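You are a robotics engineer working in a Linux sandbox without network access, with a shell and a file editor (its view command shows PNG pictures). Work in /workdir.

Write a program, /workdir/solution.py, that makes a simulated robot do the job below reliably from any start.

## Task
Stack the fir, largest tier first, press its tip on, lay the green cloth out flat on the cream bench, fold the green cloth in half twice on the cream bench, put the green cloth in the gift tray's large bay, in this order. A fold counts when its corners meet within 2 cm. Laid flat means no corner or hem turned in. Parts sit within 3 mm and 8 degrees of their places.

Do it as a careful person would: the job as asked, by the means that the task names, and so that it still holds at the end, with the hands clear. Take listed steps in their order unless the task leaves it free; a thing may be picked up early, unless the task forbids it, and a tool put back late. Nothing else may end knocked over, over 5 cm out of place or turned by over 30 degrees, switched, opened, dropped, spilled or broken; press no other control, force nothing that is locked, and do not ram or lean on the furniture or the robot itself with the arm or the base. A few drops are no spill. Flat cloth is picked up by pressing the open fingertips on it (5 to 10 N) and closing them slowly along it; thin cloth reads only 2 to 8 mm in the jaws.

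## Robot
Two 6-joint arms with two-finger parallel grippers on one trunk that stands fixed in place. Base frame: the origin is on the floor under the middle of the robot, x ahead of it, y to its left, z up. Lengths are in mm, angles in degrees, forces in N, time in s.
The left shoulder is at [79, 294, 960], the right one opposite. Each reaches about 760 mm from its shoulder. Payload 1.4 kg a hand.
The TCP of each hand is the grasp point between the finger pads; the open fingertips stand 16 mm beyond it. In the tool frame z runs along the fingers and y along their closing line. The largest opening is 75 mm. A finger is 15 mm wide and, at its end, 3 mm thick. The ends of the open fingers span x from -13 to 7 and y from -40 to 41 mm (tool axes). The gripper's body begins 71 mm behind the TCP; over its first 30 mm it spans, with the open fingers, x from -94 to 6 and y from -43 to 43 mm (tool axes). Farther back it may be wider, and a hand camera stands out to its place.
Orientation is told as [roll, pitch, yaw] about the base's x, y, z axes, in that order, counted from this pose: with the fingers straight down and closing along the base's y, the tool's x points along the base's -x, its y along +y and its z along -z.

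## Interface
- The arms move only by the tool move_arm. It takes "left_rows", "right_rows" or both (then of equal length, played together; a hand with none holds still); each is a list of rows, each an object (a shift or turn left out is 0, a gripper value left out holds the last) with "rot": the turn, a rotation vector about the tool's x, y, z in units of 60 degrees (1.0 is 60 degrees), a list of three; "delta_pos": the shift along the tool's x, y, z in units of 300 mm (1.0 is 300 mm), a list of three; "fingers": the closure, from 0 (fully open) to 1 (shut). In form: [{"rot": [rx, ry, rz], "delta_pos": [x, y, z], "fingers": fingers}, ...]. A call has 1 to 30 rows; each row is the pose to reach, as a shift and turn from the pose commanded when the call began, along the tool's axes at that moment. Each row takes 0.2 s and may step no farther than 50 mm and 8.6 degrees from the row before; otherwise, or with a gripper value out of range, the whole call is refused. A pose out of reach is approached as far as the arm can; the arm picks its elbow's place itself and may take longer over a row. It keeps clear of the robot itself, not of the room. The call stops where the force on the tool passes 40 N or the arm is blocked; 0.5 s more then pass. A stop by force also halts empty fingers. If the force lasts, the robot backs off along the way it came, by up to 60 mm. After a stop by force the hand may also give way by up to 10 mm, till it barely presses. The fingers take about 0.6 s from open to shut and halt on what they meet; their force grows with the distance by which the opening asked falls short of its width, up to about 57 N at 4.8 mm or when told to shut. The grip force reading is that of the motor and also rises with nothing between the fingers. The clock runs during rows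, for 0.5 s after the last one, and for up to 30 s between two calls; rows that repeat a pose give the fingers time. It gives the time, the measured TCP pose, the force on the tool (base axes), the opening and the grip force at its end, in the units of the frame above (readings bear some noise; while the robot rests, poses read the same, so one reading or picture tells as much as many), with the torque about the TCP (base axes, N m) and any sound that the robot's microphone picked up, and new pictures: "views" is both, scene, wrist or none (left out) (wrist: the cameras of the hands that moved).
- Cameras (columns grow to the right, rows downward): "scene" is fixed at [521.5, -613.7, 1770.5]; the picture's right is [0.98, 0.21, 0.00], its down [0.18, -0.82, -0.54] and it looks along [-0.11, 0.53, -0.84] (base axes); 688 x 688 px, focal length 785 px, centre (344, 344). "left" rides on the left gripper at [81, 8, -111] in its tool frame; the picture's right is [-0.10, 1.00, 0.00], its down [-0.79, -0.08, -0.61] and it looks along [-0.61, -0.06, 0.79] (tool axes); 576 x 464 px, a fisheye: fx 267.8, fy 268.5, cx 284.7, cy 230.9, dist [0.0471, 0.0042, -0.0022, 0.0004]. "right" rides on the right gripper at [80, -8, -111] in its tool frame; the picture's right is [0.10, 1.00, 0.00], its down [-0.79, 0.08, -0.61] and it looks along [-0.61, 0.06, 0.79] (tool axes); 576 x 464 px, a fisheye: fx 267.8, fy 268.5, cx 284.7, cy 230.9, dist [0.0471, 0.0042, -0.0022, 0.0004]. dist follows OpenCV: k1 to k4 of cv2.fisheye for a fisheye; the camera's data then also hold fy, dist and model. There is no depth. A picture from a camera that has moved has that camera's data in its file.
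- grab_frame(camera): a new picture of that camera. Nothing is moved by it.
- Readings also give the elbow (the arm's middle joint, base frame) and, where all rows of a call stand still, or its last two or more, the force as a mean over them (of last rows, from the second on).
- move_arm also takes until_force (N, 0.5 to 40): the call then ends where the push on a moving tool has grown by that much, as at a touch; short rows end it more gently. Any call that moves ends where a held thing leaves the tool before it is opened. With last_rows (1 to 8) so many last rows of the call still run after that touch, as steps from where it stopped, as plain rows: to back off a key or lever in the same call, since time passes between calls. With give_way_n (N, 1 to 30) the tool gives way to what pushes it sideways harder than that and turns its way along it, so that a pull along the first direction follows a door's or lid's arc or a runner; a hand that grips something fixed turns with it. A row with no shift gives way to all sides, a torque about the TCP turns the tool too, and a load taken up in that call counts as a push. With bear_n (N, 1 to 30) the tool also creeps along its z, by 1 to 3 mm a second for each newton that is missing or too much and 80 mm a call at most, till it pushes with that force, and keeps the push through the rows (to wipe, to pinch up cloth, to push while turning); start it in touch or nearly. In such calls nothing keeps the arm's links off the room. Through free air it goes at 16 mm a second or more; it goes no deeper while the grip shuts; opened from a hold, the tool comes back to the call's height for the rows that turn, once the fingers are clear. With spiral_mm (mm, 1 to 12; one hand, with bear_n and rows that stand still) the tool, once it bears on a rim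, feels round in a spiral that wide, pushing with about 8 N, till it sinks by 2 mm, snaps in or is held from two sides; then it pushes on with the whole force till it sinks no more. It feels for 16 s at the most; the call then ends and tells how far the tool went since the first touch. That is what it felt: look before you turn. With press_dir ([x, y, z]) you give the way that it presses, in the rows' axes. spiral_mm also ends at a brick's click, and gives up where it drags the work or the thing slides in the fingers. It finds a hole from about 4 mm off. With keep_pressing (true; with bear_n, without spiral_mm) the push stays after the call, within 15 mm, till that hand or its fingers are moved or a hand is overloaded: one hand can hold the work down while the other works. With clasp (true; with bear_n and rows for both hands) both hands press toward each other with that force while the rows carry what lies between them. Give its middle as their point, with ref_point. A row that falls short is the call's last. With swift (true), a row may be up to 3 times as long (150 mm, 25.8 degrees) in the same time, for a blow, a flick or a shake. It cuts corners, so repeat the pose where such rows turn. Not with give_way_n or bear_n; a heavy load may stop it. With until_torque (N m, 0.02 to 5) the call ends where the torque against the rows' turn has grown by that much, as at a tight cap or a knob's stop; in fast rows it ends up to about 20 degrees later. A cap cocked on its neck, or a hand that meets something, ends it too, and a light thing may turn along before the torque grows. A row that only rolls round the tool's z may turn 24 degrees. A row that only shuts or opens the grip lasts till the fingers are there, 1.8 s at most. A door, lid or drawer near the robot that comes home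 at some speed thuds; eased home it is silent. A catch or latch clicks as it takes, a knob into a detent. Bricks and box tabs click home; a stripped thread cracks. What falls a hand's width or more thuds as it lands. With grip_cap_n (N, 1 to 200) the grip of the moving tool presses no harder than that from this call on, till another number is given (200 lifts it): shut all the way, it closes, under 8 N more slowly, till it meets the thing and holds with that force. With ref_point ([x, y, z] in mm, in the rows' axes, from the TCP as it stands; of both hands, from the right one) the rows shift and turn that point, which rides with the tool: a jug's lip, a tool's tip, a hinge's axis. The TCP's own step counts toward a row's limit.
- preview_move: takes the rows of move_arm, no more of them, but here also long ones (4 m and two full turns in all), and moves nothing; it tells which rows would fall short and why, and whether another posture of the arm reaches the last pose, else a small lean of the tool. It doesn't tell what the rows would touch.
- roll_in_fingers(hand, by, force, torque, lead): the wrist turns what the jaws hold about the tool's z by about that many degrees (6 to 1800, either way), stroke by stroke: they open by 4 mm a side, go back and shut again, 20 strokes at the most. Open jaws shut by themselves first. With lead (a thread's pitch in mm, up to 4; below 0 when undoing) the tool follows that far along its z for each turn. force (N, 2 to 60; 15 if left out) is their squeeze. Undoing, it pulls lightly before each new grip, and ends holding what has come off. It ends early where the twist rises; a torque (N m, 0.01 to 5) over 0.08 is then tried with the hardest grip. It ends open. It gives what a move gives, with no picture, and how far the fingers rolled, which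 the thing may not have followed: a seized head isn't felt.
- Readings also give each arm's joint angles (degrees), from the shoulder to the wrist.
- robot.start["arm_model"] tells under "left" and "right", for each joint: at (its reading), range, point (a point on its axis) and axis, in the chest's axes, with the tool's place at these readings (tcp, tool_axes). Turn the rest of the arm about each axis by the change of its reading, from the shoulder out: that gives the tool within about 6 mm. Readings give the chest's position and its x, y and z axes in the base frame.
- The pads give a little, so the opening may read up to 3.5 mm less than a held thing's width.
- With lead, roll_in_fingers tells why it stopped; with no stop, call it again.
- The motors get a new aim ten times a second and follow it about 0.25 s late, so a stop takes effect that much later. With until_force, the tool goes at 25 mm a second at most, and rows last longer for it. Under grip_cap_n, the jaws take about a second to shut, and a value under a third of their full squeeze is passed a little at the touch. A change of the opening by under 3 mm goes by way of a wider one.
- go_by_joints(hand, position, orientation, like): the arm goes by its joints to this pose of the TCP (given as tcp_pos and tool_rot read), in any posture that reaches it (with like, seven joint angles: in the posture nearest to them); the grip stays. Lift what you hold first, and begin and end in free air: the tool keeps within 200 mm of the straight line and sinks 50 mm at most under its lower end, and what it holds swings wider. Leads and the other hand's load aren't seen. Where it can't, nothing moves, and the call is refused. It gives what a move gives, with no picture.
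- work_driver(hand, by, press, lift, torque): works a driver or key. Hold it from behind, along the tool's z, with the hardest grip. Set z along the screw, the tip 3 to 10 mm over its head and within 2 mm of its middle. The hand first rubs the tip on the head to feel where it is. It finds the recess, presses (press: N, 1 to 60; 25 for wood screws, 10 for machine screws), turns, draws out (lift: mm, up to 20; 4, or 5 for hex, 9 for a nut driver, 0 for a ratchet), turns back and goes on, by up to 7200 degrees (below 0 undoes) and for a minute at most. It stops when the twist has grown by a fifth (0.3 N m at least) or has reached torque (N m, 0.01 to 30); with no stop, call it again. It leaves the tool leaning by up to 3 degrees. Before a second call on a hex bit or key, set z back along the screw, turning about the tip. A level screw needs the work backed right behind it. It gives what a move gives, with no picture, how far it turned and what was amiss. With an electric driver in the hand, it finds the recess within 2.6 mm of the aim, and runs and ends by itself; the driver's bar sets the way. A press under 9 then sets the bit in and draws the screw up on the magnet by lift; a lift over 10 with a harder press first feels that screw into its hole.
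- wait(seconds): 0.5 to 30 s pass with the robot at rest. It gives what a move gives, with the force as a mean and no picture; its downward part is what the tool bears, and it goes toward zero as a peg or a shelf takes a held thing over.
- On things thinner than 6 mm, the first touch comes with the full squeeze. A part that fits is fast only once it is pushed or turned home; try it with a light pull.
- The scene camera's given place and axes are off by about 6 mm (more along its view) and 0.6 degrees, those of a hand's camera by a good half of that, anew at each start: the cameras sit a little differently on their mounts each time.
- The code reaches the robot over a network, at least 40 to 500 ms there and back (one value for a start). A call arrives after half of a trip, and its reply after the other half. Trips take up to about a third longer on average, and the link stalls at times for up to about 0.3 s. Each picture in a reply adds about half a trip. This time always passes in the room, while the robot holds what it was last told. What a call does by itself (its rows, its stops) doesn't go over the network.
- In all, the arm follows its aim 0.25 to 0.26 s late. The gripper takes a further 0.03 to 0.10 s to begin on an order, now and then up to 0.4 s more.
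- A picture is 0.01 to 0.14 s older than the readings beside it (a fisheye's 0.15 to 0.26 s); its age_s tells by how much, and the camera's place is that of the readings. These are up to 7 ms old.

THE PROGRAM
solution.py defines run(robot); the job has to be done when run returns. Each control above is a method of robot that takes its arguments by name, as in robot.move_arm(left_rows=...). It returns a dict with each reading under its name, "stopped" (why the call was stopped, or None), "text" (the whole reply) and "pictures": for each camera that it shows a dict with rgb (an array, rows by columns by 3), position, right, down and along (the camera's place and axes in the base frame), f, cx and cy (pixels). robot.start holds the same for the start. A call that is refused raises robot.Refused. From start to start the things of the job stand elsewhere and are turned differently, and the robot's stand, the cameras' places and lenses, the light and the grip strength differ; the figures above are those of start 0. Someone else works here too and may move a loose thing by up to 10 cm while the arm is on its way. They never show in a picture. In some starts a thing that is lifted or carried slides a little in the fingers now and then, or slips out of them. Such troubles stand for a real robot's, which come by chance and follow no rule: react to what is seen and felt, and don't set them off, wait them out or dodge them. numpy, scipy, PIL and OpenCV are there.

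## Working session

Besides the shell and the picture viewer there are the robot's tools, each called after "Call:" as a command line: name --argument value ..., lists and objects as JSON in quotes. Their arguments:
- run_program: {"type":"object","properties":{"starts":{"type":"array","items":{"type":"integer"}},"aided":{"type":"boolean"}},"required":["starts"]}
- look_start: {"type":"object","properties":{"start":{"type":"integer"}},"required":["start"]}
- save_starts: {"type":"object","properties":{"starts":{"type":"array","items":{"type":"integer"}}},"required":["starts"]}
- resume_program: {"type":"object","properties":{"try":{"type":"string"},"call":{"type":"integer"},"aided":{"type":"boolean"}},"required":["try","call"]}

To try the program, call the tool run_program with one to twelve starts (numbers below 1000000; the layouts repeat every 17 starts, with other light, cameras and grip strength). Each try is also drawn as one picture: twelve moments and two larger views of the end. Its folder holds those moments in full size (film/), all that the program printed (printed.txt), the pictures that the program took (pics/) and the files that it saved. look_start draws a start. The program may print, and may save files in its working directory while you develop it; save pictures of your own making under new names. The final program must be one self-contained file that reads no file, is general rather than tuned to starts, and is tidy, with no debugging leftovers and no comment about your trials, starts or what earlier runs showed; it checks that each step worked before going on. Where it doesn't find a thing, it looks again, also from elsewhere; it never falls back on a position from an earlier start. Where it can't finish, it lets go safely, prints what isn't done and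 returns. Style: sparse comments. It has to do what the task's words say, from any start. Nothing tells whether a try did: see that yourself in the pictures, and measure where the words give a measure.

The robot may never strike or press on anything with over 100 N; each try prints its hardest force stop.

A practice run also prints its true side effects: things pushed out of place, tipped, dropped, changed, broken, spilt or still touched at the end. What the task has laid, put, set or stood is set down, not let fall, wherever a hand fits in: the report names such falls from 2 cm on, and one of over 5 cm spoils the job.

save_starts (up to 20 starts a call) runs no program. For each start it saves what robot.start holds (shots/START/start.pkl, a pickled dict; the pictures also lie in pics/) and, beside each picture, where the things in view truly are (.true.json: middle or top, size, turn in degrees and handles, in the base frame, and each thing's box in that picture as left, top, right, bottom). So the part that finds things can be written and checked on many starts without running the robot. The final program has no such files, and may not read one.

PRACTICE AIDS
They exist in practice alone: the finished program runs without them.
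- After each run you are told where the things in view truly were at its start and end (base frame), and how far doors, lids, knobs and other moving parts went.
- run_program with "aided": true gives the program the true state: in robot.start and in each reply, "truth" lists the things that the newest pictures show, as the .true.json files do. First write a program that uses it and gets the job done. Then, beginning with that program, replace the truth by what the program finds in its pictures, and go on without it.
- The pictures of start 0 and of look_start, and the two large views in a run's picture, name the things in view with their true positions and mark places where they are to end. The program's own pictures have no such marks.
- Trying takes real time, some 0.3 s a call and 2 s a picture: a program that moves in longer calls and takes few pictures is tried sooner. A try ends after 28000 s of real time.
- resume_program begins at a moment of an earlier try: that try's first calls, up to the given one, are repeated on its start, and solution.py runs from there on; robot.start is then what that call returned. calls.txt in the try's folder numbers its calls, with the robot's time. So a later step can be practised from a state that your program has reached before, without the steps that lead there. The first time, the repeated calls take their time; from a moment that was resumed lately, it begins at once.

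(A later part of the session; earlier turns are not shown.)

```bash
cd /workdir; ls src dev | head -150; diff solution.py dev/final_v29.py && echo same
```

```text
dev:
a.jpg
an1.py
an10.py
an11.py
an12.py
an13.py
an14.py
an15.py
an16.py
an17.py
an18.py
an19.py
an2.py
an20.py
an21.py
an22.py
an23.py
an24.npy
an24.py
an25.py
an26.py
an27.py
an28.py
an29.py
an3.py
an30.py
an31.py
an32.py
an33.py
an34.py
an35.py
an36.py
an37.py
an38.npy
an38.py
an39.pkl
an39.py
an4.py
an40.py
an41.py
an42.npy
an42.py
an43.npy
an43.py
an44.py
an45.py
an46.py
an47.py
an48.py
an5.py
an6.py
an7.py
an8.py
an9.py
base0.py
blob.py
blob_drape.py
blob_old.py
build.sh
common.py
devtail.py
e.py
e1.py
e2.py
e3.py
ed.py
f0.txt
f1.txt
film.py
final_v19.py
final_v28.py
final_v29.py
fits3.pkl
last.sh
lib.py
m0.jpg
m1.jpg
m2.jpg
mkscenes.py
o1.txt
o2.txt
pics.py
pnp.py
rep.py
room_base.pkl
room_base.txt
room_slab.pkl
room_slab.txt
room_x.pkl
scenes.pkl
sheet.py
shut.pkl
src_v1
src_v10
src_v11
src_v12
src_v13
src_v14
src_v15
src_v16
src_v17
src_v18
src_v19
src_v2
src_v20
src_v21
src_v22
src_v23
src_v24
src_v25
src_v26
src_v27
src_v28
src_v29
src_v3
src_v4
src_v5
src_v6
src_v7
src_v8
src_v9
stage.py
state.py
t.py
t10.py
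t11.py
t12.py
t13.py
t14.py
t15.py
t16.py
t17.py
t18.py
t19.py
t2.py
t20.py
t21.py
t22.py
t23.py
t24.py
t25.py
t26.py
t27.py
t28.py
t29.py
t3.py
t30.py
t31.py
t32.py
same
```

```bash
cd /workdir; wc -l src/*.py; cat src/h_cloth.py
```

```text
   121 src/a_geometry.py
   257 src/b_vision.py
   242 src/c_arm.py
   296 src/d_cell.py
   611 src/e_fir.py
   132 src/f_shape.py
   188 src/g_strokes.py
   474 src/h_cloth.py
    28 src/z_main.py
  2349 total
# --------------------------------------------------------------- the cloth

NEAREST = 214.0  # the least x at which the fingers clear the robot's platform
OVERHANG = 29.0
NIP_OFF_EDGE = 8.0
NIP_OFF_HEM = 50.0
CREASE_BITE = 18.0
CREASE_SLANT = 12.0  # with more, the hand's camera would brush the fir


class Cloth:
    """Flattens the cloth, folds it twice and lays it into the tray."""

    def __init__(self, cell):
        self.cell = cell
        self.size, self.height = CLOTH_SIZE, 1.0
        self.sheet = self.doubted = None

    def note(self, views, expected):
        """Take the cloth's shape from some views. Returns the points of its outline where it is hidden, or None."""
        outline = find_outline(views, self.cell.bench, BENCH_Z + self.height)
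        if outline is None:
            return None
        beyond = at(outline + 5 * outward_normals(outline), BENCH_Z + self.height)
        hidden = np.all([view.sample(view.blind, beyond) for view in views], 0)
        self.sheet = Sheet(outline, ~hidden & self.cell.on_bench(outline, 3 + self.height), self.size, expected)
        seen(self, views[-1]); say('hidden', hidden.sum())  #dev
        return outline[hidden]

    def look(self, expected=None):
        """Find the cloth with the scene camera or, once it is thick, from straight above. The hands look at what stays hidden."""
        cell = self.cell
        points = cell.bench_points() if expected is None else at(
            place(expected, grid(-self.size / 2 - 45, self.size / 2 + 60, 30).reshape(-1, 2)), BENCH_Z)
        views = [cell.peer(expected) if self.height > 5 else cell.overlook(points)]
        hidden = self.note(views, expected)
        for spot in place(cell.bench, [[-50, 250], [-50, 0], [0, -280]]):
            if hidden is not None and len(hidden) < min(10 * self.height, 22):
                return
            views.append(cell.peer(spot if hidden is None else hidden[cdist(hidden, hidden).sum(1).argmin()]))
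            say('NOTE peer')  #dev
            hidden = self.note(views, expected)
        if hidden is None:
            raise Failed('the cloth was not found')

    def still_there(self, view):
        """Whether a hand's view has the cloth where it was. A doubt that a fresh look did not bear out is dropped."""
        middle = self.sheet.frame[:2]
        if self.sheet.shows_in(view) or self.doubted is not None and norm(middle - self.doubted) < 6:
            return True
        self.doubted = middle
        return False

    def has_room(self, frame, size, margin):
        """Whether a flat sheet would lie on the bench, clear of the tray."""
        hems = place(frame, sides(box(size), 40, 0)[0])
        return self.cell.on_bench(hems, margin).all() and self.cell.off_tray(hems).min() > margin + 18

    def places(self, ideal, middle, size):
        """A few frames near an ideal one from which a sheet, its middle so far along, has room."""
        shifts = np.array([[x, y, yaw] for x in range(-40, 101, 10) for y in range(-120, 201, 20) for yaw in (-12, 0, 12)], float)
        found = []
        for frame in ideal + shifts[np.argsort(norm(shifts * [1, 0.5, 3]))]:
            if all(norm((frame - other) * [1, 0.6, 2.5]) > 28 for other in found) and self.has_room(ahead(frame, middle), size, 20):
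                found.append(frame)
        return found[:10]

    def flatten(self):
        """Lay the cloth flat with its straighter short hem on the left, where the second fold takes hold."""
        self.cell.note_tray(self.cell.overlook(self.cell.bench_points()))
        self.look()
        before, stretched = np.inf, 0
        for attempt in range(12):
            depth, normal = self.sheet.flap()
            lack = np.tile(self.size, 2) - self.sheet.hems
            if depth < 14 + 2 * np.clip(attempt - 2, 0, 4):
                if lack.max() < 10 + 6 * stretched and (self.size - self.sheet.measured).max() < 12:
                    far, left = self.sheet.hollow_end()
                    say('NOTE', 'hol%d,%d' % (far, left))  #dev
                    if attempt > 7 or abs(far) < abs(left) and left < 6:
                        return
                    normal = heading(-90 if far > abs(left) else 90)
                elif stretched < 2 and self.stretch(np.roll(self.sheet.corners, -lack.argmax(), 0)[:2], lack.max()):
                    stretched += 1
                    continue
                else:
                    # A hem is turned in or pleated. Of the two that it may be, the farther one was not draped last.
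                    normal = heading(wrap(self.sheet.frame[2] + 90 * lack.argmax(), 180))
            if attempt < 11:
                step('d')  #dev
                self.drape(normal, shake=depth > max(0.6 * before, 40) and normal[0] < -0.6)
            before = depth
        raise Failed('the cloth does not lie flat')

    def stretch(self, corners, lack):
        """Pull a rucked hem taut by its corners. Tells whether the hands reach them."""
        spots = self.sheet.spots(13, 3)
        pins = spots[cdist(corners, spots).argmin(1)]
        ways = finger_ways(self.cell, np.linspace(pins, pins + (lack / 2 + 7) * unit(pins - pins.mean(0)), 4, axis=1))
        say('NOTE', 'stretch%d' % lack, bool(ways))  #dev
        if ways:
            self.tow(ways, [self.sheet.frame] * 4, 5)
        return bool(ways)

    def drape(self, normal, shake):
        """Let one side hang over the near edge, held by two fingers, so that it falls open, and draw it up again."""
        cell = self.cell
        edge = cell.bench[0] - BENCH_SIZE[0] / 2
        nearest = NEAREST + max(0, *(hand.bias[0] - 3 for hand in cell.hands))
        yaw = wrap(bearing(-normal))
        yaw -= np.clip(yaw, -12, 12)
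        for attempt, offset in enumerate((0, 0, -30, 30, 0, -60)):
            frame, size, corners = self.sheet.facing(yaw)
            spots, yaw = self.sheet.spots(24, 5), frame[2]
            pins = spots[cdist(corners[1:3], spots).argmin(1)]
            hold = np.array([*pins.mean(0), yaw + wrap(bearing(pins[1] - pins[0]) - 90 - yaw)])
            front, side = local(frame, hold)
            spread = np.clip(size[1] + 9 - norm(corners[2] - corners[1]), 6, 20) * unit(pins - hold[:2]) / 2
            ways = None
            for y in (125, 150, 100, 175, 70) if abs(hold[2]) < 20 + 3 * attempt else ():
                frames = stages(hold, np.array([max(edge + 22, nearest + 4 * max(attempt - 1, 0)), y + side, 0.0]),
                                np.array([max(edge + 20, 255) + size[0] / 2 + front, y + side, hold[2] - yaw]))
                ways = finger_ways(cell, carried(pins, frames) + np.linspace(0, spread, len(frames), axis=1))
                say('drape', hold, y, spread[0], bool(ways))  #dev
                if ways:
                    break
            if not ways:
                yaw += self.shift(hold, np.array([edge - local(hold, self.sheet.outline)[:, 0].min() + 5, 125 + offset + side, 0.0]))
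            elif self.tow(ways, frames, 10, frames[:, 0].argmin(), shake):
                return
        raise Failed('the hands cannot take hold of the cloth')

    def shift(self, frame, goal):
        """Slide the cloth under a finger or two, so that a frame on it comes nearer to a goal. Returns the turn made."""
        cell, sheet = self.cell, self.sheet
        mass, ring = sheet.spots(0, 30), sheet.outline - 28 * outward_normals(sheet.outline)
        spots = sheet.spots(22, 8)
        spots = spots[np.unique(cdist(np.vstack([sheet.corners, ring[::35]]), spots).argmin(1))]
        start = np.array([*mass.mean(0), frame[2]])
        end = np.array([*place(goal, local(frame, start)), goal[2]])
        most = np.clip(end[2] - start[2], -95, 95)
        for count, share, swing in ((2, most / (end[2] - start[2] + 1e-9) if abs(most) > 10 else 1, most), (2, 1, most / 2), (1, 1, 0)):
            frames = stages(start, start + [*share * (end - start)[:2], swing])
            tracks = [track for track in carried(spots, frames) if cell.on_bench(track, 15).all() and track[:, 0].min() > NEAREST]
            moved = carried(mass, frames)
            options = sorted((option for option in itertools.combinations(tracks, count) if count == 1 or norm(option[0][0] - option[1][0]) > 130),
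                             key=lambda option: strain(moved, option))
            for option in options[:40]:
                ways = finger_ways(cell, option)
                if ways:
                    say('shift', frames[0], frames[-1], [local(sheet.frame, t[0]) for t in option], 'strain', round(strain(moved, option)), round(strain(moved, options[0])))  #dev
                    return swing * self.tow(ways, frames, 7)
        raise Failed('the cloth is out of reach')

    def tow(self, ways, frames, force, halt=0, shake=False):
        """Move the cloth through some frames under the shut fingers, and look at it. Tells whether it was there."""
        expected = self.sheet.frame
        there = self.approach({hand: (*way[0], 0) for hand, way in ways.items()})
        if there:
            reached = frames[self.slide(ways, force, halt, shake)]
            self.leave(ways)
            expected = np.array([*place(reached, local(frames[0], expected)), expected[2] + reached[2] - frames[0][2]])
        self.look(expected)
        return there

    def slide(self, ways, force, halt, shake):
        """Bear on the cloth along some ways, with a halt or a shake at one pose. Returns the index of the pose reached."""
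        aims = self.cell.press({hand: way[0] for hand, way in ways.items()}, force)
        offsets = {hand: aims[hand][0] - way[0][0] for hand, way in ways.items()}
        last = min(map(len, ways.values())) - 1
        for k, end in itertools.pairwise([*range(0, halt, 3), *range(halt, last, 3), last]):
            if shake and k == halt:
                say('NOTE shake')  #dev
                self.cell.drive({hand: [(hand.aim[0] + [x, 0, 0], hand.aim[1], 0) for x in [70, 70, 0, 0] * 3 + [0] * 4]
                                 for hand in ways}, swift=True)
            legs = {hand: way[k:end + 1] for hand, way in ways.items()}
            go = self.cell.follow if end < last else self.proceed
            if not go({hand: [hand.pushing(p + offsets[hand], R, force, unit(p - q)) for (q, _), (p, R) in zip(leg, leg[1:])]
                       for hand, leg in legs.items()}, step=15, rest=2):
                # Cloth that hangs over the edge would fall if let go, so a finger that has dug in only eases off.
                offsets = {hand: (offset[2] + 2 * (hand.force[2] > force)) * UP for hand, offset in offsets.items()}
                say('NOTE jam')  #dev
                continue
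            lags = {hand: leg[-1][0] - hand.pose[0] for hand, leg in legs.items() if offsets[hand][2] < HOVER}
            say('   lags', list(lags.values()))  #dev
            for hand, lag in lags.items():
                # Too much push does no harm, too little loses the cloth. A finger that has lost it drags on the bench.
                lack = 0.35 * (force - hand.force[2]) + 0.3 * (lag[2] + offsets[hand][2])
                level = offsets[hand] + 0.5 * (lag - np.mean(list(lags.values()), 0) * (len(lags) - 1))
                offsets[hand] = at(np.clip(level, -12, 12), offsets[hand][2] - np.clip(lack, -0.3 if hand.force[2] < force + 10 else -1.5, 2.5))
            if len(lags) > 1 and end != halt and max(map(norm, lags.values())) > 24:
                offsets[max(lags, key=lambda hand: norm(lags[hand]))] = HOVER * UP
        return np.argmin(sum(norm([p for p, _ in way] - hand.pose[0]) for hand, way in ways.items()))

    def fold_hanging(self):
        """Lift the cloth by the line of the crease, so that the halves hang together, and lay it on its side."""
        force = 9
        for _ in range(7):
            frame, (length, width), corners = self.sheet.facing(0)
            folded, ends = np.array([length / 2, width]), corners.reshape(2, 2, 2).mean(1)
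            start = np.array([*ends.mean(0), bearing(ends[1] - ends[0]) - 90])
            goals = self.places(np.array([360, frame[1], 0]), length / 4 - 10, folded)
            plan = length < width and plan_hoist(self.cell, along(*ends[::-1], 999, 22), start, goals, length / 2 - 15)
            if not plan:
                goal = self.places(np.array([420, 0, 0]), 0, sorted(self.size))[0]
                self.shift(frame, goal + [0, 0, np.copysign(90, frame[2]) * (length > width)])
            elif self.pinch(plan[0], force):
                crease = self.carry(*plan[1])
                self.size, self.height = folded, 3.0
                self.look(ahead([*crease, 0], length / 4 - 10))
                return self.check_fold()
            else:
                force = min(force + 1, 13)
                self.look(self.sheet.frame)
            if self.sheet.flap()[0] > 25 or (np.tile(self.size, 2) - self.sheet.hems).max() > 13:
                self.flatten()
        raise Failed('the hands cannot take hold of the cloth')

    def check_fold(self):
        """Layers that are askew or fall short show as an outline of the wrong size or with a corner missing."""
        say('NOTE', 'chk%+d%+d,%d' % (*(self.sheet.measured - self.size), self.sheet.flap()[0]))  #dev
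        if np.abs(self.sheet.measured - self.size).max() > 28 or self.sheet.flap()[0] > 40:
            raise Failed('the corners of the fold do not meet')
        self.size = self.sheet.size = self.sheet.measured

    def off_edge(self, point):
        """How far a point is beyond the bench's left edge."""
        return local(self.cell.bench, point)[1] - BENCH_SIZE[1] / 2

    def edge_grip(self, spot, yaw):
        """Position, slope and slant for the left hand where a line from a spot crosses the left edge, or None."""
        cell = self.cell
        p = at(spot + (self.off_edge(spot) - NIP_OFF_EDGE) * heading(yaw), BENCH_Z + 1)
        for slope, slant in itertools.product((20, 26, 32), (45, 52, 38)):
            R = bite(-90, slope, slant)
            balls = hand_balls(p, R, 60)
            if (all(slack('left', *cell.left.as_read(q, R)) > 3 and cell.clearance(cell.left, q, R, 60, alone=True) > 3
                    for q in (p, p + 30 * UP, at(p - 55 * R[:, 2], p[2])))
                    and block_gap(balls[norm(balls[:, :3] - p) > 45], (cell.bench, BENCH_SIZE, 0, BENCH_Z)) > 2):
                return p, slope, slant
        return None

    def push(self, finger, goal):
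        """Slide and turn the cloth under one finger, from one frame to another."""
        frames = stages(finger, (finger + 3 * goal) / 4, goal)
        ways = finger_ways(self.cell, [frames[:, :2]], frames[:, 2] - finger[2])
        say('push', finger, goal, bool(ways))  #dev
        if not ways:
            raise Failed('the cloth is out of reach')
        return self.tow(ways, frames, 5)

    def clamp(self, hand, tip, R, least):
        """Bring the upper finger down on the lower one, which stays at a point. Tells whether flat layers are held."""
        self.proceed({hand: [jaw_pose(tip, R, gap) for gap in np.linspace(hand.gap, 0, int(hand.gap / 5) + 1)[1:]]}, rest=3)
        say('PINCH', [hand.width]); wrist(self.cell, hand, 'in')  #dev
        return least < hand.width < 6

    def nip(self, p, R):
        """Scoop up what hangs over the edge with the left hand's lower finger, and clamp it."""
        cell, hand = self.cell, self.cell.left

        def way(*places):
            return [jaw_pose(p - at(out * unit(R[:2, 2]), -rise), R, 60) for out, rise in places]

        cell.travel(hand, *way((45, 40))[0], views='wrist')
        view = cell.glance(hand)
        stash(cell, 'edge', view)  #dev
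        if not self.still_there(view):
            return False
        cell.follow({hand: way((62, 0), (55, -33), (3, -33))}, step=14, rest=1)
        cell.follow({hand: way((4, -20), (10, -9), (10, 1), (0, 1))}, step=7, rest=1)
        wrist(cell, hand, 'in')  #dev
        if self.clamp(hand, p + 2 * UP, R, 1.5):
            return True
        cell.follow({hand: way((0, 1), (3, -33), (55, -33), (55, 50))}, step=7)
        return False

    def take_end(self):
        """Slide the strip's left end out over the bench's edge and take both its layers."""
        for attempt in range(12):
            frame, _, corners = self.sheet.facing(-90)
            hem, across = unit(corners[3] - corners[2]), -NIP_OFF_HEM * perp(heading(frame[2]))
            if self.off_edge(corners[3]) < -5 or not attempt:
                length = norm(corners[3] - corners[2])
            spot = corners[2] + length * hem + across
            grip, short = self.edge_grip(spot, frame[2]), OVERHANG - self.off_edge(spot)
            say('edge', spot, frame, length, round(short), grip)  #dev
            if abs(frame[2] + 90) > 10 or not grip:
                self.shift(frame, np.array([440, min(frame[1], 150), -90]))
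            elif abs(short) > 3 + attempt / 4:
                # A long tow straightens the strip, so it is measured again before its end goes out of sight.
                finger = ahead(frame, max(OVERHANG, OVERHANG - short) + 22 - length / 2)
                self.push(finger, finger + [0, short - OVERHANG - 14 if short > 75 else short + np.sign(short), 0])
            elif self.nip(grip[0], bite(-90, *grip[1:])):
                return *grip, norm(grip[0][:2] - spot)
            else:
                self.look(self.sheet.frame)
        raise Failed('the cloth cannot be taken at the edge')

    def fold_over(self):
        """Take the strip's left end and lay it on its right end."""
        hand = self.cell.left
        p, slope, slant, inward = self.take_end()
        frame, size, corners = self.sheet.facing(-90)
        yaw = frame[2]
        # Steeper jaws take a deeper bite.
        q = at(place([*corners[2], yaw], [(20 - slope) / 2 - inward, -NIP_OFF_HEM - 4]), p[2])
        forward, span = unit(q - p), norm(q - p)
        say('grip', inward, -50, q)  #dev
        knots = [(p + 0.13 * span * forward + 0.15 * span * UP, slope + 20), ((p + q) / 2 + 0.42 * span * UP, 90)]
        knots += [(q + a * forward + b * UP, angle) for a, b, angle in ((-27, 75, 130), (-5, 45, 140), (0, 14, 145))]
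        way = [(spot, bite(yaw, angle, slant - 90 - yaw)) for spot, angle in knots]
        self.proceed({hand: way}, step=10, rest=2)
        q, R = way[-1]
        wrist(self.cell, hand, 'down')  #dev
        self.let_go(hand, [(q + a * forward + b * UP, R) for a, b in ((0, 4), (20, 6), (42, 10), (50, 70))], 16)
        self.size, self.height = size * [0.5, 1] - [5, 0], 9.0
        self.look(ahead([*corners[1:3].mean(0), yaw], -self.size[0] / 2))
        self.check_fold()

    def let_go(self, hand, way, gap):
        """Open the jaws a little and draw them out from under the cloth."""
        self.proceed({hand: [(*pose, gap) for pose in tilted_way(hand, way)]}, step=10)

    def swing_round(self, frame, goals):
        """Draw the packet round to one of some goals under a finger, set where the bench's friction does not twist it."""
        mass, spots = self.sheet.spots(0, 15), self.sheet.spots(26, 8)
        crushing = np.maximum(45 - self.size[0] / 2 - local(frame, spots)[:, 0], 0)
        options = []
        for goal in goals:
            frames = arc(frame, goal)
            drag = unit(carried(mass, frames[:2])[:, 1] - mass)
            torque = np.abs(dot(mass - spots[:, None], perp(drag)).mean(1))
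            cost = torque + crushing - 0.2 * (spots - mass.mean(0)) @ unit(drag.mean(0)) + 0.1 * norm(goal - goals.mean(0))
            options.append((cost.min(), spots[cost.argmin()], frames))
        for cost, spot, frames in sorted(options, key=lambda option: option[0]):
            ways = finger_ways(self.cell, [carried(spot, frames)], frames[:, 2] - frame[2])
            if ways:
                say('swing', frame, frames[-1], local(frame, spot), round(cost), [h.side for h in ways])  #dev
                return (frames[-1, 2] - frame[2]) * self.tow(ways, frames, 5)
        raise Failed('the cloth is out of reach')

    @staticmethod
    def crease_way(nose, slope):
        """The right hand before the bulge, under it, lifting it, and shut on it."""
        entry, rise = max(slope, 28), max(35 - slope, 5)
        return [jaw_pose(at(ahead(nose, s), BENCH_Z + z), bite(nose[2], angle, CREASE_SLANT, 90), gap) for s, z, angle, gap in
                ((-16, 3, entry, 55), (CREASE_BITE, 3, entry, 55), (CREASE_BITE, rise, slope, 55), (CREASE_BITE, rise, slope, 0))]

    def take_crease(self, nose, slope):
        """Lift the bulge of the second crease on the right hand's lower finger, and clamp it."""
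        cell, hand = self.cell, self.cell.right
        way = self.crease_way(nose, slope)
        if not self.approach({hand: way[0]}):
            return False
        offset = (cell.press({hand: way[0][:2]}, 2)[hand][0] - way[0][0]) * UP
        before, under, lifted, shut = ((p + offset, R, gap) for p, R, gap in way)
        self.proceed({hand: [before, before, under, under, under, lifted]}, step=3, swing=3)
        if self.clamp(hand, *shut[:2], 1.1):
            return True
        cell.follow({hand: [lifted, under, before, (before[0] + HOVER * UP, before[1])]}, step=7)
        return False

    def haul(self, nose, slope, bay):
        """Draw the packet low over the rim, so that it never hangs, and let go of it on the bay's floor."""
        hand = self.cell.right
        start, aside = local(bay, hand.pose[0])
        # Thinly filled jaws hold less of the bulge, so the packet trails farther behind them.
        depth = CREASE_BITE - np.clip(8 * (2.2 - hand.width), 0, 7)
        rim, end = BAY_SIZE / 2, depth - self.size[0] / 2 - 9
        way = []
        for s in np.linspace(start, end, 21)[1:]:
            share = np.interp(s, [rim, start], [0, 1])
            z = np.interp(s, [end, end + 40, rim - 50, rim + 30, start - 30, start], [26, 42, 52, 52, 25, 18])
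            way.append((at(place(bay, [s, share ** 2 * (aside + 24) - 24]), BENCH_Z + z),
                        bite(bay[2] + share * (nose[2] - bay[2]), np.interp(s, [end, end + 60, start - 120, start], [66, 60, 50, slope]), CREASE_SLANT, 90)))
        way = tilted_way(hand, way)
        self.proceed({hand: way}, step=12, rest=2)
        self.let_go(hand, [(at(ahead(bay, end - back), BENCH_Z + z), way[-1][1]) for back, z in ((0, 24), (13, 40), (25, 63), (30, 100))], 24)

    def pack(self):
        """Turn the packet's second crease toward the tray, take it there and draw it into the large bay."""
        cell = self.cell
        bay, yaw, slope = np.array([*place(cell.tray, BAY_CENTRE), cell.tray[2] + 90]), -90.0, 17.0
        yaw, slope = VAR.get('pack', (yaw, slope))  #dev
        for _ in range(10):
            say('NOTE', 'bay%d' % np.abs(local(bay, self.sheet.outline)).max())  #dev
            if np.abs(local(bay, self.sheet.outline)).max() < BAY_SIZE / 2 + 7:
                return self.check_fold()
            frame, _, corners = self.sheet.facing(yaw)
            # Toward the first crease the bulge's inner loop lies close to its outer one.
            nose, yaw = at(corners[[0, 3]].mean(0) - 20 * perp(heading(frame[2])), frame[2]), frame[2]
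            distance, aside = local(bay, nose)
            say('nose', nose, distance, aside)  #dev
            if distance < 30:
                self.push(ahead(nose, 45), at(place(bay, [40 - self.size[0] / 2, -24]), bay[2]))
            elif not (abs(yaw - bay[2]) < 20 and distance > 190 and abs(aside + 20) < 70
                      and all(cell.right.reaches(*pose[:2]) and cell.clearance(cell.right, *pose, alone=True) > 8 for pose in self.crease_way(nose, slope))):
                halfway = abs(yaw - bay[2]) > 110
                spots = place(bay, grid([405, -50], [470 + 40 * halfway, 31], 20).reshape(-1, 2))
                yaw += self.swing_round(frame, at(spots, bay[2] + halfway * (yaw - bay[2]) / 2))
            elif self.take_crease(nose, slope):
                self.haul(nose, slope, bay)
                self.look(bay)
            else:
                # Steeper jaws reach farther over the bulge, but draw its upper layers along.
                slope = min(slope + 8, 60)
                self.look(self.sheet.frame)
        raise Failed('the cloth is not in the bay')

    def approach(self, poses):
        """Bring the hands over some poses (position, rotation, gap). Tells whether they see the cloth where it was."""
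        cell = self.cell
        cell.make_way(cell.other(next(iter(poses))))
        for hand, (p, R, gap) in poses.items():
            cell.warm_up(hand)
            if not cell.travel(hand, p + HOVER * UP, R, gap, views='wrist'):
                return False
            view = cell.glance(hand)
            stash(cell, 'hover', view, outline=self.sheet.outline, gripper=np.packbits(view.gripper))  #dev
            if not self.still_there(view):
                return False
        return True

    def leave(self, hands):
        self.cell.follow({hand: tilted_way(hand, [(at(hand.pose[0], BENCH_Z + z), hand.pose[1]) for z in (5, 20, 35, 50)])[1:]
                          for hand in hands}, step=16)

    def pinch(self, poses, force):
        """Gather a ridge of cloth in each hand."""
        if not self.approach({hand: (*pose, PINCH_GAP) for hand, pose in poses.items()}):
            return False
        aims = self.cell.press(poses, force)
        # Unless both fingertips bear alike, one drags the cloth along and the ridge forms off the middle.
        for _ in range(5):
            torques = {hand: hand.torque @ R[:, 0] for hand, (_, R) in aims.items()}
            say('   torques', np.array(list(torques.values())) * 100)  #dev
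            if max(map(abs, torques.values())) < 0.08:
                break
            aims = {hand: (p, R @ turn([2.5 * torques[hand], 0, 0])) for hand, (p, R) in aims.items()}
            self.cell.follow({hand: [hand.pushing(*pose, force)] for hand, pose in aims.items()}, rest=2)
        # The hands draw apart a little, so that the ridge between them forms taut and straight.
        middle = np.mean([p for p, _ in poses.values()], 0)
        self.proceed({hand: [(*hand.pushing(p + 3 * t * unit(p - middle), R, force), (1 - t) * PINCH_GAP) for t in np.arange(1, 9) / 8]
                      for hand, (p, R) in aims.items()}, rest=1)
        say('PINCH', [hand.width for hand in poses])  #dev
        if all(hand.width > HELD_WIDTH for hand in poses):
            return True
        self.proceed({hand: [(p + 5 * UP, R), (p + 5 * UP, R, 25)] for hand, (p, R) in poses.items()}, rest=1)
        self.leave(poses)
        return False

    def proceed(self, ways, **options):
        """Follow some ways, going on after a stop or two. Tells whether the hands got to their ends."""
        for _ in range(3):
            if self.cell.follow(ways, **options):
                return True
            done = np.argmin(np.sum([[norm(p - hand.pose[0]) + sum(abs(g - hand.width) for g in gap) for p, _, *gap in way]
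                                     for hand, way in ways.items()], 0))
            ways = {hand: way[min(done + 1, len(way) - 1):] for hand, way in ways.items()}
        return False

    def carry(self, up, down, away):
        """Hoist the pinched cloth, lay it down and let go. Returns where its crease lies."""
        self.proceed(up, step=24, rest=4)
        snap(self, 'top')  #dev
        self.proceed(down, step=16, rest=1)
        snap(self, 'landed')  #dev
        ends = {hand: way[-1] for hand, way in down.items()}
        self.proceed({hand: [(p + (2 + 8 * abs(R[2, 1])) * UP, R, 16)] for hand, (p, R) in ends.items()}, rest=2)
        self.proceed(away, step=10)
        return np.mean([p[:2] for p, _ in ends.values()], 0)
```

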